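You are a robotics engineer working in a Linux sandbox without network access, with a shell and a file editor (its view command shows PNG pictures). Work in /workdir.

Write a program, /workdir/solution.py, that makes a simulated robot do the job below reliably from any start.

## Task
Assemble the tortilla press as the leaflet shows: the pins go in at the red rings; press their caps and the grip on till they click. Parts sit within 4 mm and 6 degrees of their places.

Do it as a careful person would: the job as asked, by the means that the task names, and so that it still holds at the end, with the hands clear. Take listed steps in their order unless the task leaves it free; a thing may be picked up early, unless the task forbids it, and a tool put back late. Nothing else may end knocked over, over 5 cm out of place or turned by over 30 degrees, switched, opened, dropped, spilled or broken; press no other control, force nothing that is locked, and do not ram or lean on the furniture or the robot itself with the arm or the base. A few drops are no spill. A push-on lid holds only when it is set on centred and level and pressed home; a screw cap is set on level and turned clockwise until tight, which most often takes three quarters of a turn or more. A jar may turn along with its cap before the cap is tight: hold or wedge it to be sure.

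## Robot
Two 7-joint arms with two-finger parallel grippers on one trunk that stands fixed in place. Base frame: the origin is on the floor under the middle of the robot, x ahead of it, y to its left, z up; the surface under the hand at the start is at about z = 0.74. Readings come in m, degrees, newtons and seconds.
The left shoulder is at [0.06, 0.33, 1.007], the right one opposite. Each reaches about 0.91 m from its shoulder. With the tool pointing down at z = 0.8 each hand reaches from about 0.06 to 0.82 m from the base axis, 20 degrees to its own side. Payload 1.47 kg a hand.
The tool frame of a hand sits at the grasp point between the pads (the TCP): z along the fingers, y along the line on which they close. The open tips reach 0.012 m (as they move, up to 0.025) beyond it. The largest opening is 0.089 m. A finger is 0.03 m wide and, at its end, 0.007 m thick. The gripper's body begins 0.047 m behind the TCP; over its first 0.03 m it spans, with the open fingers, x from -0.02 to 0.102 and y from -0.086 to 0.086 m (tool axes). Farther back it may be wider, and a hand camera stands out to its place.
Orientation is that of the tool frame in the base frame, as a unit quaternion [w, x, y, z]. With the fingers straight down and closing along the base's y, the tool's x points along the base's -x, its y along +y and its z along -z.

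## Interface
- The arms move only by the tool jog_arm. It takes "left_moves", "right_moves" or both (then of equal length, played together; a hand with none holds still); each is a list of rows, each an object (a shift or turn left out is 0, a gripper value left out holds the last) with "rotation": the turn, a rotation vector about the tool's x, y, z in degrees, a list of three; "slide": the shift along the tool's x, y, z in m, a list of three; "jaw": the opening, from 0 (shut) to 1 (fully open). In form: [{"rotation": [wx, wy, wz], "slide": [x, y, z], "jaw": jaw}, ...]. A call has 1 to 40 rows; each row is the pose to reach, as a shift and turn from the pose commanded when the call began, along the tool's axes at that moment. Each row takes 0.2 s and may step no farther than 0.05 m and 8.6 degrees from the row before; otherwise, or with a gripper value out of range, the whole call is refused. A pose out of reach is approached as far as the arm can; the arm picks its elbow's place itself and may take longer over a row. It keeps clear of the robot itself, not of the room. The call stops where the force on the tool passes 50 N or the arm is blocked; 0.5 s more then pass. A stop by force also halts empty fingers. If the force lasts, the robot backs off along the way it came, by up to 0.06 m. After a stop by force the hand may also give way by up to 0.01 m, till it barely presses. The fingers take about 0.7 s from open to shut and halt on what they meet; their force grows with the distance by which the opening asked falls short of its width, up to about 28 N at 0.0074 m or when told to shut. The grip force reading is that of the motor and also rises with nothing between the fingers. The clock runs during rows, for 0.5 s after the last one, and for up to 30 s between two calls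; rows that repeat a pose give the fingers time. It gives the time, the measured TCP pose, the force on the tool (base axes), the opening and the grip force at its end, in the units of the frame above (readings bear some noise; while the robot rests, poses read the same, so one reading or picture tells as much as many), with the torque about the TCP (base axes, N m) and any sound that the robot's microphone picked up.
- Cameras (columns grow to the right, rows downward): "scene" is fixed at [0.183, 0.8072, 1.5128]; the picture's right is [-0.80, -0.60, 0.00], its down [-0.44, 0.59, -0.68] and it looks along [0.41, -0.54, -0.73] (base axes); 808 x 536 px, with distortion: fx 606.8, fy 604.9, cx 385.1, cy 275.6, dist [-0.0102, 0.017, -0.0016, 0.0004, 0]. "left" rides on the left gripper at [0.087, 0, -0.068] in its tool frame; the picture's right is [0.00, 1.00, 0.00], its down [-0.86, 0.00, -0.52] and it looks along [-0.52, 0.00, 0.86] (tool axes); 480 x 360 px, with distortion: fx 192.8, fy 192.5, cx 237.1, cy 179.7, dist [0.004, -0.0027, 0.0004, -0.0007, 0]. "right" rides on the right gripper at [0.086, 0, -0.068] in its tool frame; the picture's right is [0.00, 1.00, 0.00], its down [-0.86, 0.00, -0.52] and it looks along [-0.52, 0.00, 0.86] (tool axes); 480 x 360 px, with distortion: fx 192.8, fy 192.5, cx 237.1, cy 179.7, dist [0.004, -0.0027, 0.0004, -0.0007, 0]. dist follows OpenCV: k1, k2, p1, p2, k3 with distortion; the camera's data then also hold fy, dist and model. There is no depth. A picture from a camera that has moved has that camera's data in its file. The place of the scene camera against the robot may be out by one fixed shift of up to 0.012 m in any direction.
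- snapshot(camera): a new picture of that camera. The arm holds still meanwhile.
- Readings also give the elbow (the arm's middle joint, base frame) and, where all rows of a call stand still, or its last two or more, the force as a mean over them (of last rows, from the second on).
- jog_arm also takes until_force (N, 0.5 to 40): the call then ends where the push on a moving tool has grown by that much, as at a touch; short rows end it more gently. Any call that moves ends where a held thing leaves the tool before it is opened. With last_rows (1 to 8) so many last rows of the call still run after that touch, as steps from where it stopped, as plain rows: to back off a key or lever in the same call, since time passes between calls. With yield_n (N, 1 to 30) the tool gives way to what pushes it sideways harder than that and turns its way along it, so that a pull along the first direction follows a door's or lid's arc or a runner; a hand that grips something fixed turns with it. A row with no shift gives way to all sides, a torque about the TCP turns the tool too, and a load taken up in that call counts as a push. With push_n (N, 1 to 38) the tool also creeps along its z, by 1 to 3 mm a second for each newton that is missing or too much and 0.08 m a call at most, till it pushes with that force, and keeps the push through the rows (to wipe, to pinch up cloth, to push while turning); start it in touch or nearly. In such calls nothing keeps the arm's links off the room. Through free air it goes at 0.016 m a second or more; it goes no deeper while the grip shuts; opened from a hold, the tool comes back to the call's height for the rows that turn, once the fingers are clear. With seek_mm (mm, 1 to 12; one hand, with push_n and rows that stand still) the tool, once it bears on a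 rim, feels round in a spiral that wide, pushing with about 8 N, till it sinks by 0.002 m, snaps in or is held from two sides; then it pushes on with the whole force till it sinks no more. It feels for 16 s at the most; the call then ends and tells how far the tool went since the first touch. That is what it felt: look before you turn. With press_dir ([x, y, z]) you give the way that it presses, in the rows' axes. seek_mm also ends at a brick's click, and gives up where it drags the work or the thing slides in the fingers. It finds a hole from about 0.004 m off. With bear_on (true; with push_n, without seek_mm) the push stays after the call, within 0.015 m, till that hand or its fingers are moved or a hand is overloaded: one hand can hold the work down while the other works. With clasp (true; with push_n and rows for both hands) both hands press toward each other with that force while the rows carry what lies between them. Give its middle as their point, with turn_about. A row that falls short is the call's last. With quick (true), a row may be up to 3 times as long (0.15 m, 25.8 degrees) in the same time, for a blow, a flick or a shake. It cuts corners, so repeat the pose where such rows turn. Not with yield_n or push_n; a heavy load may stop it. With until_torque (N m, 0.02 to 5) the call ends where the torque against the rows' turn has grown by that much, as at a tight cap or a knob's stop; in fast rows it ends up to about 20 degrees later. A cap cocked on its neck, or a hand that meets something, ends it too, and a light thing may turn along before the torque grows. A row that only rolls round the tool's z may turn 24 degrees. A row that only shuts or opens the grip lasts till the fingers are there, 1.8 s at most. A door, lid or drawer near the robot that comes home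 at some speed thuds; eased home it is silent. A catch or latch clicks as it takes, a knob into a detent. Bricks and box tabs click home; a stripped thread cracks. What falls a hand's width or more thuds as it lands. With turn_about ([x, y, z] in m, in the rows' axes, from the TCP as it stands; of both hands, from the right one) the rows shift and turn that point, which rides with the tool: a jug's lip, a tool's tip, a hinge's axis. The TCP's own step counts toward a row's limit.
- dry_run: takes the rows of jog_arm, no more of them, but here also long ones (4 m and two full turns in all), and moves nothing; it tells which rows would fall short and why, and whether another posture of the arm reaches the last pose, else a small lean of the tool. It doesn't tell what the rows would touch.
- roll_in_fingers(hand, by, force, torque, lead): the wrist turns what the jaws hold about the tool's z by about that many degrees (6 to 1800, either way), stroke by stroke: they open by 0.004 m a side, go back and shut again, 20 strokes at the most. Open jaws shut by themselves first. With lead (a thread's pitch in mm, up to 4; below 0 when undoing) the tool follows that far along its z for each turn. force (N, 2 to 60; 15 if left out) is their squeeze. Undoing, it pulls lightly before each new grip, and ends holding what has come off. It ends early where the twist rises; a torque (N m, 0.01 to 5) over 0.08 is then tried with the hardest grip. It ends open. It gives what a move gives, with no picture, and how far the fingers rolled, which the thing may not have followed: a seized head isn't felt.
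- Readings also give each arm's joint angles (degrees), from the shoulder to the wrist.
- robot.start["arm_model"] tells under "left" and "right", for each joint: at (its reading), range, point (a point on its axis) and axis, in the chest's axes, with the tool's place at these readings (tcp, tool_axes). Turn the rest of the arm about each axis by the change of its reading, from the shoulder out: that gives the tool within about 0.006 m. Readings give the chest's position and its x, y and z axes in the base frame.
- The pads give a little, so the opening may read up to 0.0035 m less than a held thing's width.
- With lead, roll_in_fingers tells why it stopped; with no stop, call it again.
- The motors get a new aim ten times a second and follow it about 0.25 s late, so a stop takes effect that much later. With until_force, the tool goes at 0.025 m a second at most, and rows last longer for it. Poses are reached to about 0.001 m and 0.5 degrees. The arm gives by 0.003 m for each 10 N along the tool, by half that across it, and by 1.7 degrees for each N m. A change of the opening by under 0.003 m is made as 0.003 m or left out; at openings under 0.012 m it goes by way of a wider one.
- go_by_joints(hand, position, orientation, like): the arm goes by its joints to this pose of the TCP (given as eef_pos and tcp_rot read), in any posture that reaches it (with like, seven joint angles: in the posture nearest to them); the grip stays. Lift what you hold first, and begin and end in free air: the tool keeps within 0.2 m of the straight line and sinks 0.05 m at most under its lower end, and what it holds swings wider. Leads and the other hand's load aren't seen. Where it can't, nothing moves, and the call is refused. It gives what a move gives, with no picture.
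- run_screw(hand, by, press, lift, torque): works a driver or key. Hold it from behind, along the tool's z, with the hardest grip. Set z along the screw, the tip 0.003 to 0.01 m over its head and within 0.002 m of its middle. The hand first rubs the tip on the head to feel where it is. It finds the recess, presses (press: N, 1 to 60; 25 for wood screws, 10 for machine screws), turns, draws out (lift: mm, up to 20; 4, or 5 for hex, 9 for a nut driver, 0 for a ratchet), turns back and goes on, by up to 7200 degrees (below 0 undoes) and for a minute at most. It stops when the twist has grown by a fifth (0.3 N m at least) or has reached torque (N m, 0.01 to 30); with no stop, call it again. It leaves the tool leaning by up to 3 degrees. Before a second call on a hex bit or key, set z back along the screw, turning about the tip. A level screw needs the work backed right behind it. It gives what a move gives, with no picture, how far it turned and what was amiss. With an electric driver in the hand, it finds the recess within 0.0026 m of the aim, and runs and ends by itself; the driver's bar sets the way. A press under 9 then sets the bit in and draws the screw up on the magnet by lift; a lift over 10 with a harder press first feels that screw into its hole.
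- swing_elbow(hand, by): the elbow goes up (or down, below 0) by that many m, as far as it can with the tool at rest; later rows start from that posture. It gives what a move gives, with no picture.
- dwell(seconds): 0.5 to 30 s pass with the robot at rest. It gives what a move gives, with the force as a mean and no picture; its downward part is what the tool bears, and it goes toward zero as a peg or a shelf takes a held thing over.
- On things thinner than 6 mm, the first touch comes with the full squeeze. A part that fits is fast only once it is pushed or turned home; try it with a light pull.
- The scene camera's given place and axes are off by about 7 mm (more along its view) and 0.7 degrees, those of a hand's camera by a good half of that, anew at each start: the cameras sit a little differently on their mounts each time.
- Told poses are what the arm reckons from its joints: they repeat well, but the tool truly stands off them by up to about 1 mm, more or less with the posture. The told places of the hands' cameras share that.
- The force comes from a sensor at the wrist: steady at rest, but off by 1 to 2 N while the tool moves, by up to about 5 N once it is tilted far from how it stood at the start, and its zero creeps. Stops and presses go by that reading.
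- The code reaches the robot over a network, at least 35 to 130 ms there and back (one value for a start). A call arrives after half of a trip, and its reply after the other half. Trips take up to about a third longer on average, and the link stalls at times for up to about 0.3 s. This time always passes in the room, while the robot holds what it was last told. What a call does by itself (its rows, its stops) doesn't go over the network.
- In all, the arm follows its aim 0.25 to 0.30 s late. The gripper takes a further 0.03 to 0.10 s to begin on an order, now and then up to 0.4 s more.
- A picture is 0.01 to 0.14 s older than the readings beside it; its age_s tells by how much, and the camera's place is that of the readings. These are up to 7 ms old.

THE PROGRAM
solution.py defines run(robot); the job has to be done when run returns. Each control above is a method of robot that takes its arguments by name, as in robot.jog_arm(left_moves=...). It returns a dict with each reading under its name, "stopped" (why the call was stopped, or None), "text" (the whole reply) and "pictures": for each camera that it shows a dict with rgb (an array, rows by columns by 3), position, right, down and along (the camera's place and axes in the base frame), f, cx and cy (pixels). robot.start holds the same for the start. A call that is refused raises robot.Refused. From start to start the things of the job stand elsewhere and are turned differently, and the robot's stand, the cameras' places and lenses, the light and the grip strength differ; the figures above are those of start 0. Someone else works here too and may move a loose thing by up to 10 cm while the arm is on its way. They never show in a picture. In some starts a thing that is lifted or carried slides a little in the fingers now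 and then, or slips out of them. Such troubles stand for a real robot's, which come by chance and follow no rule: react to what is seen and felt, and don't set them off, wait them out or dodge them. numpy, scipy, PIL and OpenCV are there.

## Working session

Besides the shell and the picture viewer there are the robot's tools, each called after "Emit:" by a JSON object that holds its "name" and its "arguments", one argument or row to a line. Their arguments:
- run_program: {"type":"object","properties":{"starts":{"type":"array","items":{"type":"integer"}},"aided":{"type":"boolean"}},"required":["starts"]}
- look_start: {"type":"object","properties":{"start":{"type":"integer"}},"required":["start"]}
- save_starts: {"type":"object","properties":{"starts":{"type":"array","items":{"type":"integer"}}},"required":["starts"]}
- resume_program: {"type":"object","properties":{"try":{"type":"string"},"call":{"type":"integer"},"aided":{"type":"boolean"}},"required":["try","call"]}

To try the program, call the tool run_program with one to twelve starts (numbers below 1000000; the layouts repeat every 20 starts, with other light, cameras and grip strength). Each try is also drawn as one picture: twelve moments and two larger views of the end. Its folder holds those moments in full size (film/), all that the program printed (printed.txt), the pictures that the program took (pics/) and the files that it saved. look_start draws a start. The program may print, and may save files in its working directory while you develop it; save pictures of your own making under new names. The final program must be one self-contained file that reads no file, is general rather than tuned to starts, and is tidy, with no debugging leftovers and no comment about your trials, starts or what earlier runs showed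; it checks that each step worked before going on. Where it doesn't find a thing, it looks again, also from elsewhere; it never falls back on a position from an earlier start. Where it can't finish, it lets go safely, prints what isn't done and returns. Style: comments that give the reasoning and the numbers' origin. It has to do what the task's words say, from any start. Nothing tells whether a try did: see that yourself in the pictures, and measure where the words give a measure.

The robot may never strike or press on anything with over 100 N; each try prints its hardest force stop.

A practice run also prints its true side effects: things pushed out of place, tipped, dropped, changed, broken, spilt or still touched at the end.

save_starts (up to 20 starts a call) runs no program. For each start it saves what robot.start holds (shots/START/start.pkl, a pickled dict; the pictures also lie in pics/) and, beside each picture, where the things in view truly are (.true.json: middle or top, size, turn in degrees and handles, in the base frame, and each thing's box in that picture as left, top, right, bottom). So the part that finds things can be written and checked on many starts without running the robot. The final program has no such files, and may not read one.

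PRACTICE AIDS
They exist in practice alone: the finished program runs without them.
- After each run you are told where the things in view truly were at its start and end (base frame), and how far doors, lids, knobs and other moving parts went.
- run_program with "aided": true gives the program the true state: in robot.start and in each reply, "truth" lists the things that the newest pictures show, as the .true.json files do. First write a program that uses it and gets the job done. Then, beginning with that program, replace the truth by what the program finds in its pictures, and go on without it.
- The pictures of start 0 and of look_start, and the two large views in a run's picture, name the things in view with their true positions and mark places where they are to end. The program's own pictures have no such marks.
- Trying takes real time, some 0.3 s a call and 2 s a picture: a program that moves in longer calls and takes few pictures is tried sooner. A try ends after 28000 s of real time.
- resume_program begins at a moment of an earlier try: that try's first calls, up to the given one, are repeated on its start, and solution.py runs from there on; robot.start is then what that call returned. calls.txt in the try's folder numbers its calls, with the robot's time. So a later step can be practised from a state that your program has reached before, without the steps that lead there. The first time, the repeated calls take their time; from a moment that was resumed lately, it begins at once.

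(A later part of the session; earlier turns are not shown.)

```bash
cd /workdir && cat src/d_world.py
```

```text
# ------------------------------------------------------------------------------------------- world

# In a good view a true pose reaches an agreement of 0.5 to 0.9, and a false one seldom passes 0.35.
# A grazing view past the fingers gives less, and can only bear out a pose that is already known.
SURE, CONVINCING, FAIR = 0.55, 0.4, 0.25
PLAIN = 0.12  # signs for a part's front: a nose or a bore in view gives over 0.2, and chance under 0.1


class World:
    """Where everything is, as far as the pictures have shown it."""

    def __init__(self):
        pin, cap = pin_kind(), cap_kind()
        self.base, self.lid = Part("base", base_kind()), Part("lid", lid_kind())
        self.lever, self.grip = Part("lever", lever_kind()), Part("grip", grip_kind())
        self.pins, self.caps = [Part("pin", pin) for _ in "12"], [Part("cap", cap) for _ in "12"]
        self.parts = [self.base, self.lid, self.lever, self.grip, *self.pins, *self.caps]
        self.rest = Part("pin rest", rest_kind())
        self.mounted = []  # what rides on the base
        self.room = [(Shape([box((200, 1200), (-800, 1000), (-50, 0))], spacing=1), frame(z=BENCH))]
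        self.inland = self.bare = None  # distances from the bench's edge, and from all that is not wood

    def things(self, *without):
        """The (shape, pose) of the parts and the pin rest, as far as they are known."""
        return [(part.shape, part.pose) for part in self.parts + [self.rest]
                if part.pose is not None and part not in without]

    def obstacles(self, *without):
        return self.things(*without) + self.room

    def map_room(self, views):
        """Find the bench top and the leaflet that stands on it."""
        def hull_of(mask, share=1.0):
            """The hull of the largest patch, and of those with at least that share of its area."""
            mask = cv2.morphologyEx(mask.astype(np.uint8), cv2.MORPH_OPEN, np.ones((5, 5), np.uint8))
            patches = cv2.findContours(mask, cv2.RETR_EXTERNAL, cv2.CHAIN_APPROX_SIMPLE)[0]
            large = [p for p in patches if cv2.contourArea(p) >= share * max(map(cv2.contourArea, patches))]
            return cv2.convexHull(np.vstack(large)) if large else None

        def depth_in(mask):
            return cv2.distanceTransform(np.pad(mask, 1), cv2.DIST_L2, 5)[1:-1, 1:-1] * CELL

        wood = plan_view(views, "wood", BENCH)[0] > 0.5
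        bench = hull_of(wood, 0.15)  # the base may cut the bare wood in two
        if bench is None:
            raise Setback("the bench is not to be seen")
        top = cv2.fillConvexPoly(np.zeros(PLAN.shape[:2], np.uint8), bench, 1)
        # A pipe runs up the back wall and stands 0.08 m into the bench: keep in front of that.
        wall = PLAN[bench[:, 0, 1].max(), 0, 0] - 0.085
        self.room[1:] = [(Shape([box((0, 300), (-800, 1000), (0, 800))], spacing=1), frame(wall, 0, BENCH))]
        sheet = hull_of((plan_view(views, "white", BENCH)[0] > 0.5) & (PLAN[..., 0] > wall - 0.3))
        if sheet is not None:
            # The leaflet's foot is the longest side of the white patch that faces the robot.
            ends = cv2.approxPolyDP(sheet, 2, True)[:, 0, ::-1] * CELL + PLAN[0, 0]
            sides = [(a, b) for a, b in zip(ends, np.roll(ends, 1, axis=0))
                     if abs(b[0] - a[0]) < 0.6 * abs(b[1] - a[1]) and a[0] + b[0] < 2 * ends[:, 0].mean()]
            if sides:
                a, b = sorted(max(sides, key=lambda side: norm(side[1] - side[0])), key=lambda end: end[1])
                half = norm(b - a) / MM / 2
                span = (min(-half, half - 420) if half < 180 else -half) - 10, max(half, 420 - half) + 10
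                # It is an A3 sheet, 265 mm high, that leans back by at least 100 mm.
                wedge = np.vstack([box((0, 250), span, (0,)), box((100, 130), span, (270,))])
                pose = frame(*(a + b) / 2, BENCH, heading(b - a) - 90)
                self.room.append((Shape([wedge], spacing=0.02), pose))
        points = np.dstack([PLAN, np.full(PLAN.shape[:2], BENCH + 0.002)])
        for shape, pose in self.room[1:]:
            top[shape.distance(carry(inv(pose), points)) < 0] = 0
        self.inland = depth_in(top)
        self.bare = depth_in(top & cv2.medianBlur(wood.astype(np.uint8), 9))  # the median drops plank joints

    def relief(self, part):
        """The height of what a part could lie on, over the plan."""
        heights = np.full(PLAN.shape[:2], BENCH, np.float32)
        solids = [carry(other.pose, solid) for other in (self.base, self.lid, self.lever)
                  if other.pose is not None and other is not part and not other.hand
                  for solid in other.shape.solids]
        for solid in sorted(solids, key=lambda corners: corners[:, 2].max()):
            outline = cv2.convexHull(cell_of(solid)[:, ::-1].round().astype(np.int32))
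            cv2.fillConvexPoly(heights, outline, float(solid[:, 2].max()))
        return heights

    def riders(self, part, pose):
        """The parts that would go along with `part` to a new pose, and where they would be."""
        if part is not self.base:
            return {}
        return {rider: pose @ inv(part.pose) @ rider.pose for rider in self.mounted if not rider.hand}

    def put(self, part, pose):
        for moved, its_pose in {part: pose, **self.riders(part, pose)}.items():
            moved.pose, moved.last_place = its_pose, its_pose[:2, 3]

    def nose_fit(self, part, pose, views):
        """How well the nose alone agrees; the whole of a part fits nearly as well the wrong way round."""
        kind = part.kind
        return agreement(kind.nose, pose, views, self.things(part) + [(kind.body, pose)]) if kind.nose else 0.0

    def best_fit(self, part, guesses, views, errors=on_level, count=3):
        """Fit from each guess, in the `count` views that show it best; the best (agreement, pose)."""
        results = [(0.0, 0.0, None)]
        for guess in guesses:
            riders = self.riders(part, guess)
            others = self.things(part, *riders) + [(rider.shape, pose) for rider, pose in riders.items()]
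            inside = carry(guess, part.kind.inside)
            worth = [view.shows(inside, others).mean() ** 2 / norm(view.eye - guess[:3, 3]) for view in views]
            chosen = [views[k] for k in np.argsort(worth)[::-1][:count] if worth[k] > 0]
            if chosen:
                pose = fit_pose(part, guess, errors(guess), chosen, others)
                fit = agreement(part, pose, chosen, others)
                bonus = 0.5 * self.nose_fit(part, pose, views) if len(guesses) > 1 else 0
                results.append((fit + bonus, fit, pose))
        return max(results, key=lambda result: result[0])[1:]

    def refit(self, part, guess, views, firm, loose):
        """Fit with small errors, unless the views plainly say that the part has shifted by large ones."""
        near = self.best_fit(part, [guess], views, lambda _: firm)
        far = self.best_fit(part, [guess], views, lambda _: loose) if near[0] < SURE else near
        if far[1] is not None and far[0] < SURE and apart(guess, far[1])[0] > 4 * MM:  # it may be farther still
            far = max(far, self.best_fit(part, [far[1]], views, lambda _: loose), key=lambda result: result[0])
        return far if far[0] > max(near[0] + 0.08, FAIR) else near

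    def search(self, part, views, count=3, least=CONVINCING):
        """Find a loose part anywhere on the bench, with at least that agreement. Returns whether it was found."""
        kind, family = part.kind, {"grey": "dark"}
        outlines, colour = kind.outlines, kind.colour
        if part is self.base and self.lid in self.mounted:  # the lid hides the base's plate
            outlines, colour = [([np.eye(4)], PLATE_TOP + 17, self.lid.kind.outlines[0][2])], "tan"
        others = [other for other in self.parts if other is not part and other.pose is not None
                  and not (part is self.base and other in self.mounted)]
        alike = [(other.shape, other.pose) for other in others
                 if family.get(other.kind.colour, other.kind.colour) == family.get(colour, colour)]
        relief = self.relief(part) if part is not self.base else np.full(PLAN.shape[:2], BENCH)
        candidates = []
        for rests, height, rectangles in outlines:
            layer = plan_view(views, colour, relief + height * MM, alike)[0]
            for score, cell, yaw in outline_matches(layer, rectangles, self.inland > 0.005, 8):
                # Other kits lie about at the far ends of the bench; this one is laid out round its base.
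                stray = 0 if self.base.pose is None else ramp(norm(PLAN[cell] - self.base.pose[:2, 3]), 0.42, 0.55)
                guesses = [frame(*PLAN[cell], relief[cell], yaw + turn) @ rest
                           for turn in kind.turns for rest in (rests if part.fallen else rests[:1])]
                candidates.append((score * (1 - 0.3 * stray), 0.25 * stray, guesses))
        best, found, leading = least, None, 0
        for score, doubt, guesses in sorted(candidates, key=lambda candidate: -candidate[0]):
            if score < leading * (0.85 if best > SURE else 0.6):
                break
            fit, pose = self.best_fit(part, guesses, views, count=count)
            fit -= doubt
            middle = carry(pose, part.kind.inside.mean(0)) if fit > best else None
            if fit > best and all(other.shape.distance(carry(inv(other.pose), middle)) > 0 for other in others):
                best, found, leading = fit, pose, score
        if found is not None:
            self.put(part, found)
            part.front_known = part in self.pins
        return found is not None

    def recognise(self, part, views):
        """Measure a loose part where it is thought to be, or else search the views for it."""
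        fit, pose = self.best_fit(part, [] if part.pose is None else [part.pose], views)
        unmoved = fit > FAIR and apart(part.pose, pose)[0] < 4 * MM
        front_known = part.front_known
        if fit < SURE and self.search(part, views, least=max(CONVINCING, fit + 0.1)):
            # From above, a cap may fit better turned a quarter; the low views that found its bore know better.
            if not (unmoved and front_known and part in self.caps and apart(part.pose, pose)[0] < 4 * MM):
                return True
            part.front_known = True
        if fit > CONVINCING or unmoved:
            self.put(part, pose)
        return fit > CONVINCING or unmoved

    def fit_fallen(self, part, views):
        """Measure a part that may lie high or tilted: the first view places it, the others add the depth."""
        def in_depth(pose):
            middle = carry(pose, part.kind.inside.mean(0))
            about = pose_of(middle, Rotation.align_vectors([unit(views[0].eye - middle)], [UP])[0])
            return spread(pose, about, (1, 1, 25), (15, 15, 1))

        others = self.things(part)
        pose = best = part.pose
        fit = agreement(part, pose, views, others)
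        for view in views[1:] * 2:
            for first, errors in ((view, in_depth), (views[0], on_level)):
                pose = fit_pose(part, pose, errors(pose), sorted(views, key=lambda v: v is not first), others)
                new_fit = agreement(part, pose, views, others)
                if new_fit > fit + 0.04:
                    fit, best = new_fit, pose
        self.put(part, best)

    def front_signs(self, part, view):
        """Fit a part both ways round. Returns the agreement, both poses, and the signs for the first (+).

        The lid is told by its tongue and the lever by its peg. A cap or the grip has a chamfer at its
        rear, and a shade at its front: 0.9 or more in a cap's bore, about 0.4 in the grip's, and under
        0.25 on a closed end. A cap is as wide as it is long, so other headings are tried for it too.
        """
        turns = (0, 45, -45, 90) if part in self.caps else (0,)
        fit, pose = self.best_fit(part, [part.pose @ frame(yaw=turn) for turn in turns], [view])
        turned_fit, turned = self.best_fit(part, [] if pose is None else [pose @ frame(yaw=180)], [view])
        if max(fit, turned_fit) < CONVINCING or turned is None:
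            return 0.0, None, None, 0.0
        if part.kind.nose:
            signs = self.nose_fit(part, pose, [view]) - self.nose_fit(part, turned, [view])
        else:
            shade = bore_shade(part, pose, view, self.things(part))
            signs = fit - turned_fit + (0 if shade is None else shade / 2 - 0.15)
        return max(fit, turned_fit), pose, turned, signs

    def take_stock(self, views):
        """Measure or find all loose parts, and the pin rest."""
        for part in self.parts:
            if part not in self.mounted and not part.hand:
                self.recognise(part, views)
        # The rest lies under the middle of a pin's shaft, 27 mm to one side.
        guesses = [frame(*carry(pin.pose, np.array([55, side, 0]) * MM)[:2], BENCH, heading(pin.pose[:, 0]))
                   for pin in self.pins if pin.pose is not None and pin not in self.mounted and not pin.hand
                   for side in (27, -27)]
        fit, pose = self.best_fit(self.rest, guesses, views)
        if fit > FAIR or self.rest.pose is None:
            self.rest.pose = pose
```

```bash
cd /workdir && cat src/e_arms.py src/f_planner.py
```

```text
# -------------------------------------------------------------------------------------------- arms

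FINGERS_DOWN = np.diag([-1.0, 1, -1, 1])  # with the camera looking along x


def tool_at(place, spin=0.0, lean=(0.0, 0.0)):
    """A tool pose: fingers down, the camera facing `spin`, then leant by a rotation vector's x and y."""
    turn = Rotation.from_rotvec([*lean, 0], degrees=True) * Rotation.from_euler("z", spin, degrees=True)
    return pose_of(place, turn) @ FINGERS_DOWN


def spin_and_lean(tool):
    fingers = tool[:3, 2]
    lean = unit(np.cross(-UP, fingers))[:2] * np.degrees(np.arccos(np.clip(-fingers[2], -1, 1)))
    return heading((inv(tool_at((0, 0, 0), 0, lean)) @ tool)[:, 0] * (1, -1, 1, 1)), lean


def shoulder(hand):
    return np.array([0.06, 0.33 * SIDE[hand], 1.007])


def posture(hand, tools):
    """Estimate the shoulder-to-wrist distance, the last joint's angle, the wrist and the raised elbow.

    Lengths are those of robot.start["arm_model"]: upper arm 0.298, forearm 0.351 with its axis 13
    degrees off that line, and the wrist 0.247 behind the TCP and 0.076 beside the tool's axis.
    """
    axis = tools[..., :3, 2]
    flange = tools[..., :3, 3] - 0.247 * axis - shoulder(hand)

    def across(vector):
        return vector - (vector * axis).sum(-1, keepdims=True) * axis

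    def rising(vector, pitch):
        return np.concatenate([unit(vector[..., :2]) * np.cos(pitch), np.sin(pitch)], -1)

    outward = offset = unit(across(flange))
    for _ in range(3):
        wrist = flange - 0.076 * offset
        span = norm(wrist, axis=-1, keepdims=True)
        bend = np.arccos(np.clip((span ** 2 + 0.351 ** 2 - 0.298 ** 2) / (2 * span * 0.351), -1, 1))
        pitch = np.arcsin(wrist[..., 2:] / span) - bend
        # The elbow swings a little to keep the wrist outward.
        offset = unit(across(rising(wrist, pitch - np.radians(13))) + 0.35 * outward)
    roll = np.arctan2((tools[..., :3, 1] * offset).sum(-1), (tools[..., :3, 0] * offset).sum(-1))
    elbow = wrist - 0.351 * rising(wrist, pitch)
    return span[..., 0], SIDE[hand] * np.degrees(roll), wrist + shoulder(hand), elbow + shoulder(hand)


def limb(hand, tools):
    """Points along the camera, the hand and the forearm."""
    wrist, elbow = (point[..., None, :] for point in posture(hand, tools)[2:])
    on_hand = carry(tools, np.array([(0.08, 0, -0.08), (0, 0, -0.09), (0, 0, -0.17), (0, 0, -0.25)]))
    return np.concatenate([on_hand, wrist + (elbow - wrist) * np.c_[[0, 0.25, 0.5, 0.75, 1]]], -2)


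class Arms:
    """The robot's readings and its plain moves."""

    def __init__(self, robot):
        self.robot = robot
        self.tool, self.opening, self.force, self.roll = {}, {}, {}, {}
        self.failed = {hand: [] for hand in SIDE}  # poses that proved out of reach
        self.clicked = False
        self.read(robot.start)

    def read(self, reply):
        for hand in SIDE:
            w, x, y, z = reply[f"{hand}_tcp_rot"]
            self.tool[hand] = pose_of(reply[f"{hand}_eef_pos"], Rotation.from_quat([x, y, z, w]))
            self.opening[hand] = reply[f"{hand}_width"]
            self.force[hand] = np.array(reply.get(f"{hand}_mean force", reply[f"{hand}_force"]))
            self.roll[hand] = reply[f"{hand}_joint angles"][6]
        self.clicked |= any(sound in str(reply.get("heard")) for sound in ("snap", "click"))
        return reply.get("stopped")

    def strain(self, hand, tools):
        """A cost for poses near the end of the reach (0.649) or of the last joint, or far from upright."""
        span, roll = posture(hand, tools)[:2]
        lean = np.degrees(np.arccos(np.clip(-tools[..., 2, 2], -1, 1)))
        cost = 1.5 * ramp(span, 0.55, 0.635) ** 2 + ramp(np.abs(roll), 110, 168) ** 2 + 0.4 * (lean / 45) ** 2
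        out = (span > 0.635) | (span < 0.27) | (np.abs(roll) > 168) | (lean > 56)
        for pose in self.failed[hand]:
            out |= norm(tools[..., :3, :] - pose[:3], axis=-2) @ (1, 1, 1, 6) < 0.9
        return np.where(out, np.inf, cost)

    def rows(self, hand, poses):
        rows, last = [], np.zeros(3)
        for pose in poses:
            step = untwist(inv(self.tool[hand]) @ pose)
            turn = np.degrees(step[3:])
            last = min((turn, turn - 360 * unit(turn)), key=lambda option: norm(option - last))
            rows.append({"slide": step[:3].tolist(), "rotation": last.tolist()})
        return rows

    def follow(self, hand, waypoints, opening=None, pace=0.035, **options):
        """Go through the waypoints at `pace` metres a row. Returns why the move stopped, or None."""
        poses, last = [], self.tool[hand]
        for waypoint in waypoints:
            distance, angle = apart(last, waypoint)
            count = int(max(distance / pace, angle / 7.5)) + 1
            poses += [between(last, waypoint, (k + 1) / count) for k in range(count)]
            last = waypoint
        while poses:
            chunk, poses = poses[:30], poses[30:]
            rows = self.rows(hand, chunk + chunk[-1:] * 2)  # repeated rows let the arm settle
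            if opening is not None:
                rows[0]["jaw"] = float(np.clip(opening / OPEN, 0, 1))
            stopped = self.read(self.robot.jog_arm(**{f"{hand}_moves": rows}, **options))
            distance, angle = apart(self.tool[hand], chunk[-1])
            if stopped or distance > 0.01 or angle > 5:
                return stopped or "the arm fell short"
        return None

    def set_jaw(self, hand, opening):
        self.read(self.robot.jog_arm(**{f"{hand}_moves": [{"jaw": float(np.clip(opening / OPEN, 0, 1))}] * 2}))

    def shift_both(self, shifts):
        """Shift the aim of each hand, in the base frame, and read the forces at rest."""
        count = int(max(map(norm, shifts.values())) / 0.005) + 1
        moves = {f"{hand}_moves": [{"slide": (self.tool[hand][:3, :3].T @ shift * min(1, k / count)).tolist()}
                                   for k in range(1, count + 4)] for hand, shift in shifts.items()}
        return self.read(self.robot.jog_arm(**moves))

    def reaches(self, hand, waypoints):
        if len(waypoints) > 40:  # the most that one call takes
            waypoints = waypoints[1:-4:2] + waypoints[-4:]
        reply = self.robot.dry_run(**{f"{hand}_moves": self.rows(hand, waypoints)})
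        return "fall short" not in reply["text"]

    def raise_elbow(self, hand):
        self.read(self.robot.swing_elbow(hand=hand, by=0.2))

    def reset_posture(self, hand):
        """Long turns make the elbow drift inward: bring it up and a little out again, in free air."""
        tool = self.tool[hand]
        bearing = -SIDE[hand] * heading(tool[:3, 3] - shoulder(hand))
        x, y, z, w = Rotation.from_matrix(tool[:3, :3]).as_quat()
        like = [float(bearing - 20), 20, 25, 100, -10, 75, float(posture(hand, tool)[1])]
        with contextlib.suppress(self.robot.Refused):
            self.read(self.robot.go_by_joints(hand=hand, position=tool[:3, 3].tolist(), orientation=[w, x, y, z],
                                              like=like))

    def arc(self, hand, start, goal):
        """Poses from one to the other, spinning the way round that the last joint allows."""
        (spin, lean), (end_spin, end_lean) = spin_and_lean(start), spin_and_lean(goal)
        expected = SIDE[hand] * (posture(hand, goal)[1] - self.roll[hand])
        turn = expected + wrap(end_spin - spin - expected)
        count = int(max(norm(goal[:3, 3] - start[:3, 3]) / 0.03, (abs(turn) + norm(end_lean - lean)) / 13)) + 1
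        return [tool_at(start[:3, 3] + share * (goal[:3, 3] - start[:3, 3]), spin + share * turn,
                        lean + share * (end_lean - lean)) for share in np.linspace(0, 1, count + 1)]



# ---------------------------------------------------------------------------------------- planning

SPARE, RELEASE = 9 * MM, 5 * MM  # the jaws open this much wider than a part, to take it and to leave it
HALF_HOVER, HOVER = frame(z=-20 * MM), frame(z=-45 * MM)  # the latter has the grasp point in mid-picture
CRUISE = BENCH + 0.135  # what travels stays 24 mm over the tall posts, wherever they may have been put


class Seat:
    """A part's place in the press: `home` in the frame of the `anchor`, the part that takes it.

    stops:    the distances from home, in mm, at which the part halts for a look on its way in
    nearly:   from how far short of home the fingertips can push it the rest of the way
    landmark: for a part that goes in level, the thing that it meets first
    faces:    its outer face and, for a push fit, the one that the other hand must back, each as
              (part, pose in the press frame with x pointing inward, half its height)
    """

    def __init__(self, name, part, anchor, home, stops, nearly=3, landmark=None, faces=()):
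        self.name, self.part, self.anchor, self.home = name, part, anchor, home
        self.stops, self.nearly, self.landmark, self.faces = np.array(stops) * MM, nearly * MM, landmark, faces
        self.axial, self.snaps, self.clicked = landmark is not None, len(faces) == 2, False
        self.lead_in = self.nearly + 17 * MM  # where the fingertips start
        self.tries, self.checked = 0, False

    @property
    def done(self):
        """A push fit clicks only at home; for the rest, 3 mm leave a margin to the task's 4."""
        return self.clicked if self.snaps else self.misfit()[0] < 3 * MM

    @property
    def way(self):
        return (self.anchor.pose @ self.home)[:3, 0] if self.axial else -UP

    def target(self, short=0.0):
        """The part's pose `short` of home; a round part keeps the roll that it has."""
        pose = self.anchor.pose @ self.home
        if self.axial:
            turn = inv(pose) @ self.part.pose
            pose = pose @ frame(roll=np.degrees(np.arctan2(turn[2, 1] - turn[1, 2], turn[1, 1] + turn[2, 2])))
        return shifted(pose, -short * self.way)

    def misfit(self):
        """How far the part is short of home, how far it is off its line, and by what angle."""
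        short = (self.target()[:3, 3] - self.part.pose[:3, 3]) @ self.way
        return (short, *apart(self.target(short), self.part.pose))


class Goal:
    """Where a part is to go: a stack of equally good poses, and the straight run into them.

    sight: a point in the part's frame that the hand's camera must see
    props: the poses, with their costs, in which the other hand could back the push
    """

    def __init__(self, poses, run_in, sight=None, props=None):
        self.poses, self.run_in, self.sight, self.props = poses, run_in, sight, props


@lru_cache(maxsize=None)
def grasps_of(kind):
    """All directions from which a kind of part can be pinched, 15 degrees apart.

    Returns a typical tool pose for each, and for each the width and the poses and costs of its
    offsets: along the faces, and with the fingertips 0 to 12 mm past their middle.
    """
    typical, options = [], []
    for pinch, tilt, flip in itertools.product(kind.pinches, range(0, 360, 15), (0, 180)):
        turn, tip = frame(pitch=tilt) @ frame(yaw=flip), tip_reach(pinch.width)
        offsets = box(pinch.slides, (0,), range(0, 13, 2))
        poses = shifted(np.tile(turn, (len(offsets), 1, 1)),
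                        offsets * (1, 0, 0) + (offsets[:, 2:] - tip) * turn[:3, 2])
        face = carry(inv(poses), pinch.face)
        covered = ((np.abs(face[..., 0]) < PAD_HALF_WIDTH * MM) & (face[..., 2] < tip)).mean(1)
        covered = np.minimum(covered / pinch.most_covered, 1)
        costs = 3 * (1 - covered) ** 2 + 10 * np.abs(face[..., 0].mean(1)) + 15 * (12 * MM - offsets[:, 2])
        typical.append(pinch.pose @ turn @ frame(z=6 * MM - tip))
        options.append((pinch.width, pinch.pose @ poses, np.where(covered > 0.35, costs, np.inf)))
    return np.array(typical), options


@lru_cache(maxsize=None)
def fingertip_poses(half_height):
    """Poses of the shut hand that bear on an upright face at the origin and push along x, and costs.

    Leaning forward, the front edge of the tips meets the middle of the face. Leaning back, the
    fingers hook over its upper edge, which is less sure but reaches farther.
    """
    poses, costs = [], []
    for tilt, roll, flip in itertools.product((-30, -15, 15, 30, 45), range(-45, 46, 15), (1, -1)):
        contact, overlap = (0, 0) if tilt > 0 else (half_height * MM, (half_height + 4) * MM)
        poses.append(frame(roll=roll) @ frame(z=contact, pitch=-tilt) @ FINGERS_DOWN
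                     @ frame(PAD_HALF_WIDTH * MM, 0, overlap - tip_reach(0), yaw=90 - 90 * flip))
        costs.append(0.4 * (tilt < 0) + 0.2 * (flip < 0))
    return np.array(poses), np.array(costs)


def tightness(gaps):
    """A cost for small clearances; the told poses and the fits are each good to about 1 mm."""
    return np.where(gaps < 1.5 * MM, np.inf, 0.6 * ramp(gaps, 6 * MM, 1.5 * MM) ** 2)


def crowding(hand, tools, other_tools):
    """A cost for how near the two arms come to each other, and for crossing them."""
    points, others = limb(hand, tools), limb(OTHER[hand], other_tools)
    least = norm(points[..., None, :] - others[..., None, :, :], axis=-1).min((-2, -1))
    crossed = ramp(SIDE[hand] * (others[..., 2, 1] - points[..., 2, 1]), -0.03, 0.1)
    # The links touch when these points are 0.127 m apart.
    return np.where(least < 0.145, np.inf, 2 * ramp(least, 0.25, 0.135) ** 2 + 2 * crossed)


def reaching_over(way):
    """A cost for each hand that pushes this way: an arm from the far side leaves the other no room to watch."""
    return np.array([1.5 * max(0, side * way[1]) for side in SIDE.values()])


class Planner:
    """Chooses hands, grasps and places. Costs are near 0 for what is easy, and 1 or more for what is hard."""

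    def __init__(self, world, arms):
        self.world, self.arms = world, arms
        self.first_station = None

    def effort(self, hand, tools):
        """The strain of working at these poses, and of coming down to them from the cruising height."""
        costs = np.full(tools.shape[:-2], np.inf)
        steep = tools[..., 2, 2] < -0.5
        above = tools[steep] @ HOVER
        above[:, 2, 3] = np.maximum(above[:, 2, 3], CRUISE + 0.03)
        costs[steep] = np.maximum(self.arms.strain(hand, tools[steep]), self.arms.strain(hand, above))
        return costs

    def props(self, seat, face):
        """The clear poses in which shut fingertips can bear on a face of a push fit, and their costs."""
        _, pose, half_height = face
        pose = self.world.base.pose @ pose
        poses, costs = fingertip_poses(half_height)
        obstacles = self.world.obstacles(*(part for part, _, _ in seat.faces))
        gaps = [min(gap(hand_shape(0), pose @ frame(-back) @ tips, obstacles, 0.01) for back in (0, seat.lead_in))
                for tips in poses]
        return pose @ poses, costs + tightness(np.array(gaps))

    def prop_costs(self, hand, props, other_tools):
        poses, costs = props
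        return costs + self.effort(hand, poses) + crowding(hand, poses, other_tools[..., None, :, :])

    def tip_costs(self, front, back=None):
        """A table over the hand at the front face, its poses there, and the other hand's at the back."""
        costs = np.array([front[1] + self.effort(hand, front[0]) for hand in SIDE])
        if back is None:
            return costs
        return costs[..., None] + [self.prop_costs(OTHER[hand], back, front[0]) for hand in SIDE]

    def goal_for(self, seat):
        home, run_in = seat.anchor.pose @ seat.home, -seat.way * seat.stops[0]
        if not seat.axial:
            return Goal(home[None], run_in)
        # A pin or a cap may lie on any of its eight flats, so every roll about its axis is tried.
        poses = np.array([home @ frame(roll=roll) for roll in range(0, 360, 15)])
        ahead = np.array([seat.part.shape.high[0] + 10 * MM, 0, 0])
        return Goal(poses, run_in, ahead, self.props(seat, seat.faces[1]) if seat.snaps else None)

    def goal_costs(self, goal, grasps):
        """A table over hands, the goal's poses and the grasps."""
        tools = goal.poses[:, None] @ grasps
        costs = np.array([np.maximum(self.effort(hand, tools), self.effort(hand, shifted(tools, goal.run_in)))
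                          for hand in SIDE])
        costs += reaching_over(-unit(goal.run_in))[:, None, None]
        if goal.sight is not None:
            _, down, along = carry(inv(grasps @ TOLD_MOUNT), goal.sight[None])[:, 0].T
            costs[..., (down > 0.6 * along) | (down < -0.75 * along)] = np.inf
        if goal.props is not None:
            for table, hand in zip(costs, SIDE):
                able = np.isfinite(table)
                table[able] += self.prop_costs(OTHER[hand], goal.props, tools[able]).min(-1, initial=np.inf)
        return costs

    def transfer(self, part, start, goal, limit=np.inf):
        """The best way to take a part from `start` to a goal: its cost, and (hand, grasp, width, end).

        A part that is already held keeps its hand and grasp.
        """
        obstacles = self.world.obstacles(part, *self.world.riders(part, start))
        if part.hand:
            typical, options = part.grasp[None], [(part.width, part.grasp[None], np.zeros(1))]
            taking = np.array([[0 if hand == part.hand else np.inf] for hand in SIDE])
        else:
            typical, options = grasps_of(part.kind)
            taking = np.array([self.effort(hand, start @ typical) for hand in SIDE])

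        def best_offset(side, end, direction):
            width, grasps, costs = options[direction]
            end = goal.poses[end]
            # The hand is tested shut on its run in, and open on its ways to the part and from it.
            tests = [(hand_shape(width), shifted(end, share * goal.run_in), np.eye(4), obstacles)
                     for share in (0, 0.5, 1)]
            for pose, spare in [(end, RELEASE)] + [(start, SPARE)] * (not part.hand):
                around = obstacles + [(rider.shape, at) for rider, at in self.world.riders(part, pose).items()]
                tests += [(hand_shape(width + spare), pose, back, around) for back in (np.eye(4), HALF_HOVER, HOVER)]
            tests.append((hand_shape(width + 14 * MM), np.eye(4), np.eye(4), [(part.shape, np.eye(4))]))
            hoped = np.where(np.isfinite(costs), 0.0, np.inf)
            for shape, pose, back, things in tests:
                able = np.isfinite(hoped)
                hoped[able] = np.maximum(hoped[able], tightness(corner_gaps(shape, pose @ grasps[able] @ back, things)))

            def exactly(k):
                least = min(gap(shape, pose @ grasps[k] @ back, things, 0.006) for shape, pose, back, things in tests)
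                return tightness(least) - hoped[k], (list(SIDE)[side], grasps[k], width, end)

            return cheapest(costs + hoped, exactly, slack=0.2)

        return cheapest(taking[:, None] + self.goal_costs(goal, typical), best_offset, limit, slack=0.6)

    def free_poses(self, part):
        """Poses in which a part can be laid on bare bench, with room for the fingers round it."""
        lying = part.kind.outlines[0][0][0]
        poses = np.array([frame(0, 0, BENCH, yaw) @ lying for yaw in range(0, 360, 30)])
        places = PLAN[::12, ::12][self.world.bare[::12, ::12] > 0.03]
        poses = np.vstack([shifted(poses, (x, y, 0)) for x, y in places] or [poses[:0]])
        points = carry(poses, np.vstack([part.shape.corners, part.kind.inside]))
        free = (read_plan(self.world.inland, points) > 0.04) & (read_plan(self.world.bare, points) > 0.01)
        poses, things = poses[free.all(1)], self.world.things(part)
        poses = poses[corner_gaps(part.shape, poses, things, 0.03) >= 0.03]
        # A long part could still lie right across a small one.
        edges = np.vstack([carry(pose, shape.points[::4]) for shape, pose in things])
        return poses[part.shape.near(carry(inv(poses), edges), 0.03).min(-1) >= 0.03]

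    def first_leg(self, part, goal):
        """The transfer to make now, and whether it ends at the goal or at a halfway place on the bench.

        A stop on the way lets the other hand take over, or the same one take the part another way.
        """
        direct, plan = self.transfer(part, part.pose, goal)
        detour = 1.5  # the cost put on handling a part twice
        if direct > detour + 1.5 and (goal.sight is not None or plan is None):
            typical, stages = grasps_of(part.kind)[0], self.free_poses(part)
            there = np.array([self.effort(hand, stages[:, None] @ typical) for hand in SIDE])
            taking = np.array([self.effort(hand, part.pose @ typical) for hand in SIDE])
            legs = [(there + ends[:, None]).min((0, 2)) for ends in (taking, self.goal_costs(goal, typical).min(1))]
            tried = itertools.count()

            def both_legs(k):
                if next(tried) > 25:
                    return np.inf, None
                first, leg = self.transfer(part, part.pose, Goal(stages[k][None], 0.03 * UP), legs[0][k] + 2)
                second, onward = self.transfer(part, stages[k], goal, legs[1][k] + 2)
                return (first + second - legs[0][k] - legs[1][k] if leg and onward else np.inf), leg

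            way = norm(stages[:, :3, 3] - part.pose[:3, 3], axis=1)
            leg = cheapest(legs[0] + legs[1] + way + detour, both_legs, direct - 0.6, slack=1.5)[1]
            if leg:
                return leg, False
        if plan is None:
            raise Setback(f"there is no way to take the {part.name}")
        return plan, True

    def step_effort(self, base, seat):
        """How hard it is, with the base at that pose, to hold a pin at home, or both ends of a push fit."""
        def props(face):
            tips, costs = fingertip_poses(face[2])
            tools = base @ face[1] @ tips
            return tools, np.where(corner_gaps(hand_shape(0), tools, self.world.room[1:]) < 0.01, np.inf, costs)

        if seat.snaps:
            return self.tip_costs(*map(props, seat.faces)).min()
        # The hand leans 15 degrees so as to see the pin's tip; rolled by over 30 it would foul the lid.
        home = base @ seat.home
        tools = np.array([home @ frame(roll=roll) @ frame(-0.012, pitch=-15) @ FINGERS_DOWN for roll in (-30, 0, 30)])
        return (self.tip_costs((tools, 0)).min(1) + reaching_over(home[:3, 0])).min()

    def better_station(self, seats, bearable):
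        """A transfer that slides the base to where the hands can work on it, or None if it does well enough."""
        world, base = self.world, self.world.base
        efforts = [self.step_effort(base.pose, seat) for seat in seats]
        if max(efforts) < bearable:
            return None
        self.first_station = base.pose if self.first_station is None else self.first_station
        steps = (-90, -60, -40, -20, 0, 20, 40, 60, 90)
        poses = np.array([shifted(base.pose @ frame(yaw=yaw), shift) for shift in box(steps, steps, (0,))
                          for yaw in range(-20, 21, 10)])
        others = world.things(base, *world.mounted) + world.room[1:]
        poses = poses[(read_plan(world.inland, carry(poses, base.shape.corners)) > 0.015).all(1)
                      & (corner_gaps(base.shape, poses, others, 0.012) >= 0.012)]
        # If at all possible, the base stays within 50 mm and 30 degrees of where it was found.
        distance, angle = np.transpose([apart(self.first_station, pose) for pose in poses] or np.zeros((0, 2)))
        costs = 10 * distance + angle / 40 + 3 * ramp(distance, 0.04, 0.055) + 3 * ramp(angle, 20, 30)

        def outcome(k):
            effort = sum(self.step_effort(poses[k], seat) for seat in seats)
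            if effort + costs[k] > sum(efforts) - 0.5:
                return np.inf, None
            if min(gap(base.shape, between(base.pose, poses[k], share), others) for share in (0.5, 1)) < 0.01:
                return np.inf, None
            plan = self.transfer(base, base.pose, Goal(poses[k][None], np.zeros(3)))[1]
            return (effort if plan else np.inf), plan

        return cheapest(costs, outcome, sum(efforts), slack=0.3 * len(seats))[1]
```

```bash
cd /workdir && cat src/g_handler.py
```

```text
# ---------------------------------------------------------------------------------------- handling

# The force reading is off by up to 2 N in motion, and the base starts to slide at 4 to 7 N.
TOUCH, BUMP = 4.0, 10.0


class Handler:
    """Looks, moves and handles parts, and keeps the world up to date with all of it."""

    def __init__(self, robot):
        self.robot, self.arms, self.world = robot, Arms(robot), World()
        self.planner = Planner(self.world, self.arms)
        self.cameras = {hand: Camera() for hand in SIDE}
        self.latest = {hand: self.view_of(hand, robot.start) for hand in SIDE}
        self.busy = set()  # hands that must stay where they are while the other one moves
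        self.sweeps = 0

    def held(self, hand):
        return next((part for part in self.world.parts if part.hand == hand), None)

    def body(self, hand):
        return hand_shape(self.arms.opening[hand]), self.arms.tool[hand]

    def view_of(self, hand, reply):
        return View(reply["pictures"][hand], self.cameras[hand], self.arms.opening[hand], self.body(OTHER[hand]))

    def look(self, hand):
        view = self.latest[hand] = self.view_of(hand, self.robot.snapshot(camera=hand))
        self.arms.tool[hand] = view.tool
        self.track()
        return view

    def track(self):
        """Carry the held parts along with the hands, and notice when the jaws have closed on nothing."""
        for hand in SIDE:
            part = self.held(hand)
            if part:
                self.world.put(part, self.arms.tool[hand] @ inv(part.grasp))
                if self.arms.opening[hand] < part.width - 6 * MM:
                    part.hand = None
                    if part is not self.world.base:
                        part.pose, part.fallen = None, True
                    raise Setback(f"the {part.name} slipped out of the fingers")

    def feel(self, hand, waypoints, force, opening=None, pace=0.02):
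        """Move until the force has grown by so much. Returns whether the move was cut short."""
        stopped = self.arms.follow(hand, waypoints, opening, pace, until_force=force)
        self.track()
        return stopped is not None

    def creep(self, hand, waypoints, opening=None):
        """Move among the things, where nothing should be touched."""
        if self.feel(hand, waypoints, BUMP, opening):
            self.arms.failed[hand].append(waypoints[-1])
            raise Setback(f"the {hand} hand met something on its way")

    def clearance(self, hand, tool, opening):
        """The least gap that the hand and its load would have at a pose."""
        part = self.held(hand)
        obstacles = self.world.obstacles(part) + [self.body(OTHER[hand])]
        least = gap(hand_shape(opening), tool, obstacles)
        return min(least, gap(part.shape, tool @ inv(part.grasp), obstacles)) if part else least

    def aloft(self, hand, tool):
        """A pose raised until the hand and its load are at the cruising height."""
        part, corners = self.held(hand), hand_shape(self.arms.opening[hand]).corners
        if part:
            corners = np.vstack([corners, carry(inv(part.grasp), part.shape.corners)])
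        return shifted(tool, UP * max(0, CRUISE - carry(tool, corners)[:, 2].min()))

    def route(self, hand, goal, opening, onward):
        """A clear way at the cruising height to above the goal: direct, higher, or nearer the robot."""
        start, top = self.arms.tool[hand], self.aloft(hand, goal)
        least = min(0.015, *(self.clearance(hand, end, opening) - MM for end in (start, top)))
        back = unit((shoulder(hand) - (start + top)[:3, 3] / 2) * (1, 1, 0))
        for inward, upward in ((0, 0), (0.05, 0.02), (0.1, 0.05), (0.18, 0.08)):
            detour = inward * back + upward * UP
            path = [self.aloft(hand, pose) for pose in
                    self.arms.arc(hand, shifted(start, detour), shifted(top, detour))] + [top]
            if (all(self.clearance(hand, pose, opening) > least for pose in path)
                    and self.arms.reaches(hand, path + [goal, *onward])):
                return path
        return None

    def travel(self, hand, goal, opening=None, onward=()):
        """Go up, across and down to a pose from which the `onward` ones are in reach."""
        if OTHER[hand] not in self.busy:
            try:
                self.park(OTHER[hand])
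            except Setback:  # perhaps this arm is in the other's way
                self.park(hand)
                self.park(OTHER[hand])
        self.fly(hand, goal, opening, onward)

    def fly(self, hand, goal, opening=None, onward=()):
        distance, angle = apart(self.arms.tool[hand], goal)
        if distance > 0.03 or angle > 15:
            self.straight(hand, self.aloft(hand, self.arms.tool[hand]))
            widest = max(self.arms.opening[hand], opening or 0)
            path = self.route(hand, goal, widest, onward)
            if path is None:
                self.arms.raise_elbow(hand)
                path = self.route(hand, goal, widest, onward)
            if path is None:
                self.arms.failed[hand] += list(onward) or [goal]
                raise Setback(f"the {hand} arm finds no way to where it is needed")
            stopped = self.arms.follow(hand, path, opening)
            self.track()
            if stopped:
                raise Setback(f"the {hand} arm was stopped on its way")
        self.straight(hand, goal, opening)

    def straight(self, hand, goal, opening=None):
        distance, angle = apart(self.arms.tool[hand], goal)
        if distance > 2 * MM or angle > 1 or (opening is not None and abs(opening - self.arms.opening[hand]) > 4 * MM):
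            self.creep(hand, [goal], opening)

    def park(self, hand):
        """Take a hand out of the way, to its own side, with its last joint in mid-range."""
        spot = tool_at((0.4, 0.52 * SIDE[hand], 1.0), 130 * SIDE[hand])
        if apart(self.arms.tool[hand], spot)[0] > 0.02:
            self.fly(hand, spot)
            self.arms.reset_posture(hand)

    def observe(self, points, distance, rays, coming=()):
        """Picture some points with a free hand: if possible from that far and along one of the `rays`.

        The hand also keeps clear of the poses to which the other one is `coming`.
        """
        hands = [hand for hand in SIDE if hand not in self.busy and not self.held(hand)]
        leans = [(0, 0)] + [size * frame(yaw=way)[:2, 0] for size in (20, 40) for way in range(0, 360, 45)]
        turns = np.array([tool_at((0, 0, 0), spin, lean) for spin in range(0, 360, 30) for lean in leans])
        # The points may come in mid-picture, or 20 degrees above or below it.
        aims = [carry(TOLD_MOUNT, distance * scale * unit(np.array([0, down, 1])))
                for scale in (1, 1.3, 1.7) for down in (-0.36, 0, 0.36)]
        tools = np.vstack([shifted(turns, points.mean(0) - turns[:, :3, :3] @ aim) for aim in aims])
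        sights = points.mean(0) - (tools @ TOLD_MOUNT)[:, :3, 3]
        costs = 8 * (1 - (unit(sights) @ unit(np.array(rays)).T).max(1)) + 2 * (norm(sights, axis=1) / distance - 1)
        costs = np.tile(costs, (len(hands), 1))
        for table, hand in zip(costs, hands):
            table += self.planner.effort(hand, tools) + norm(tools[:, :3, 3] - self.arms.tool[hand][:3, 3], axis=1)
            table += np.abs(posture(hand, tools)[1] - self.arms.roll[hand]) / 400
            if OTHER[hand] not in hands:
                table += 3 * np.max([crowding(hand, tools, pose) for pose in (self.arms.tool[OTHER[hand]], *coming)], 0)

        def outlook(side, k):
            hand = hands[side]
            fixed = [] if OTHER[hand] in hands else [self.body(OTHER[hand])]
            if gap(hand_shape(OPEN), tools[k], self.world.obstacles() + fixed) < 0.025:
                return np.inf, None
            shown = self.latest[hand].moved(tools[k], fixed).shows(points, self.world.things()).mean()
            return 3 * (1 - shown), (hand, tools[k])

        choice = cheapest(costs, outlook)[1]
        if choice is None:
            raise Setback("there is no place to look from")
        self.travel(*choice, OPEN)
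        return self.look(choice[0])

    def inspect(self, part, ray=-UP):
        """A picture that a part fills well, of the sides that face upward."""
        points = part.shape.points[part.shape.rank < 120 / len(part.shape.rank)]
        size = norm(part.shape.high - part.shape.low)
        return self.observe(carry(part.pose, points) + 3 * MM * UP, 0.14 + 0.35 * size, [ray])

    def sweep(self):
        """Picture the bench from three sides with each free hand, from 0.28 m above it.

        Each time the hands stand elsewhere, a little higher and turned another way.
        """
        views, (aside, rise, turn) = [], np.multiply((0.06, 0.03, -35), (0, 1, -1, 0.5)[self.sweeps % 4])
        self.sweeps += 1
        for hand, stops in (("left", ((0.62, 0.38, 90), (0.60, 0.30, 180), (0.58, 0.25, 270))),
                            ("right", ((0.62, -0.1, -90), (0.64, -0.1, -180), (0.58, -0.03, -270)))):
            for x, y, spin in stops if hand not in self.busy and not self.held(hand) else ():
                tools = [tool_at((x - back, y + aside * SIDE[hand], 0.95 + abs(rise)), spin + turn * SIDE[hand])
                         for back in (0, 0.05, 0.1, 0.15)]
                tool = next((t for t in tools if gap(hand_shape(OPEN), t, self.world.room) > 0.02), tools[-1])
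                with contextlib.suppress(Setback):  # a view that cannot be had is left out
                    self.travel(hand, tool, OPEN)
                    views.append(self.look(hand))
        return views

    def survey(self):
        """Learn the cameras' offsets and colours, the room, and where the parts lie."""
        world, views = self.world, list(self.latest.values())
        for view in views:
            learn_wood([view])
        world.map_room(views)
        views += self.sweep()
        for camera in self.cameras.values():
            calibrate_on_fingers([view for view in views if view.camera is camera])
            learn_wood([view for view in views if view.camera is camera])
        world.map_room(views)
        # Until the cameras are calibrated their views disagree, so each part is first fitted in one.
        calibrate_on_parts([part for part in world.parts[:4] if world.search(part, views, 1)], views)
        world.take_stock(views)
        calibrate_on_parts([part for part in world.parts[:6] if part.pose is not None], views)

    def hunt(self, part):
        """Look for a part round its last place, from two sides, and then all over the bench."""
        views, ray = [], -UP
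        if part.last_place is not None:
            around = rod([(10, 200)], 12, axis=2) + (*part.last_place, BENCH)
            for _ in range(2):
                with contextlib.suppress(Setback):
                    views.append(self.observe(around, 0.27, [ray]))
                    # Views from two sides agree only on a part that lies as it should.
                    if self.world.recognise(part, views[-1:] if part.fallen else views):
                        return True
                    ray = unit(views[-1].eye - around.mean(0)) * (1, 1, 0) - UP
        views += self.sweep()
        return self.world.recognise(part, views) or (part.fallen and self.world.search(part, views, 1))

    def locate(self, part):
        """Find a part again, and if it fell, see from three sides how it has come to lie."""
        if not self.hunt(part):
            part.pose = None if part is not self.world.base else part.pose
            raise Setback(f"the {part.name} is not to be found")
        if part.fallen:
            views = [self.inspect(part)]
            self.world.search(part, views)
            views += [self.inspect(part, ray) for ray in ((0.6, 0.6, -1), (0.6, -0.6, -1))]
            self.world.fit_fallen(part, views)

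    def find_front(self, part):
        """Look at a part until its nose shows or, from low down, its bore.

        If neither does, the front is the end that the looks taken together speak for.
        """
        evidence = 0
        for look in range(4 if part in self.world.caps else 2):
            ahead = part.pose[:3, 0]
            view = self.inspect(part, -UP if part.kind.nose else -ahead * (1, 1, 0) - 0.7 * UP)
            fit, pose, turned, signs = self.world.front_signs(part, view)
            if not fit and not look:
                self.locate(part)
                raise Setback(f"the {part.name} is not where it was")
            if not fit:
                break
            evidence = signs + abs(evidence) * (pose[:3, 0] @ ahead)
            self.world.put(part, pose if evidence > 0 else turned)
            if (abs(signs) if part.kind.nose else signs) > PLAIN:
                break
        part.front_known = True

    def pick(self, part, hand, grasp, width):
        """Hover over a part, measure it afresh, and take it."""
        planned = part.pose
        self.travel(hand, planned @ grasp @ HOVER, width + SPARE, [planned @ grasp])
        if not self.world.recognise(part, [self.look(hand)]):
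            self.arms.failed[hand].append(planned @ grasp)  # perhaps it is only hard to see from here
            self.locate(part)
            raise Setback(f"the {part.name} was not where it had been")
        distance, angle = apart(planned, part.pose)
        if distance > 0.008 or angle > 12:
            raise Setback(f"the {part.name} has moved")
        part.front_known = True
        self.creep(hand, [part.pose @ grasp @ HOVER, part.pose @ grasp])
        self.arms.set_jaw(hand, 0)
        # The reading may be up to 3.5 mm under the width.
        if not -5 * MM < self.arms.opening[hand] - width < 2.5 * MM:
            self.let_go(hand, width)
            raise Setback(f"the fingers missed the {part.name}")
        # The pads centre and square the part; only what lies in their plane stays as it was.
        slip = untwist(inv(grasp) @ inv(part.pose) @ self.arms.tool[hand]) * (1, 0, 1, 0, 1, 0)
        part.hand, part.grasp, part.width, part.origin = hand, grasp @ twist(slip), width, part.pose
        part.fallen = False
        self.track()

    def let_go(self, hand, width):
        part = self.held(hand)
        if part:
            part.hand = None
        self.arms.set_jaw(hand, max(width, self.arms.opening[hand]) + RELEASE)
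        self.feel(hand, [self.arms.tool[hand] @ HOVER], BUMP)

    def check_hold(self, part, view):
        """Measure how a part sits in the fingers: as it was taken, unless it has plainly slid."""
        tool = self.arms.tool[part.hand]
        told = 0.2 if view.camera is self.cameras[part.hand] else 1.5  # the two arms disagree a little
        droop = 7 if part in self.world.pins else 0.7  # only a pin is held far from its centre of mass
        firm, loose = (spread(part.pose, tool @ frame(z=0.015), (slide, told, slide), (told / 3, turn, told / 3))
                       for slide, turn in ((1.5, droop), (8, 12)))
        fit, pose = self.world.refit(part, part.pose, [view], firm, loose)
        if fit > FAIR:
            part.pose, part.grasp = pose, inv(pose) @ tool

    def lay_down(self, part, pose):
        hand = part.hand
        self.travel(hand, shifted(pose, 0.03 * UP) @ part.grasp, onward=[pose @ part.grasp])
        self.check_hold(part, self.look(hand))
        self.feel(hand, [shifted(pose, rise * UP) @ part.grasp for rise in (0.03, 0)], TOUCH)
        if part.pose[2, 3] > pose[2, 3] + 8 * MM:
            self.world.bare[norm(PLAN - pose[:2, 3], axis=2) < 0.08] = 0
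            raise Setback(f"something lies where the {part.name} was to be put down")
        self.let_go(hand, part.width)
        self.world.put(part, pose)

    def put_aside(self, part):
        """Lay a held part on bare bench, or else back where it came from."""
        plan = self.planner.transfer(part, part.pose, Goal(self.planner.free_poses(part), 0.03 * UP))[1]
        self.lay_down(part, plan[3] if plan else part.origin)

    def fetch(self, part, goal):
        """Get a part into a hand, held so that it can go on to the goal. Returns its pose there."""
        for _ in range(3):
            if part.hand:
                plan = self.planner.transfer(part, part.pose, goal)[1] if part.front_known else None
                if plan:
                    return plan[3]
                self.put_aside(part)
            if part.pose is None:
                self.locate(part)
            if not part.front_known:
                self.find_front(part)
            (hand, grasp, width, end), final = self.planner.first_leg(part, goal)
            self.pick(part, hand, grasp, width)
            if final:
                return end
            self.lay_down(part, end)
        raise Setback(f"the {part.name} cannot be taken the right way")
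```

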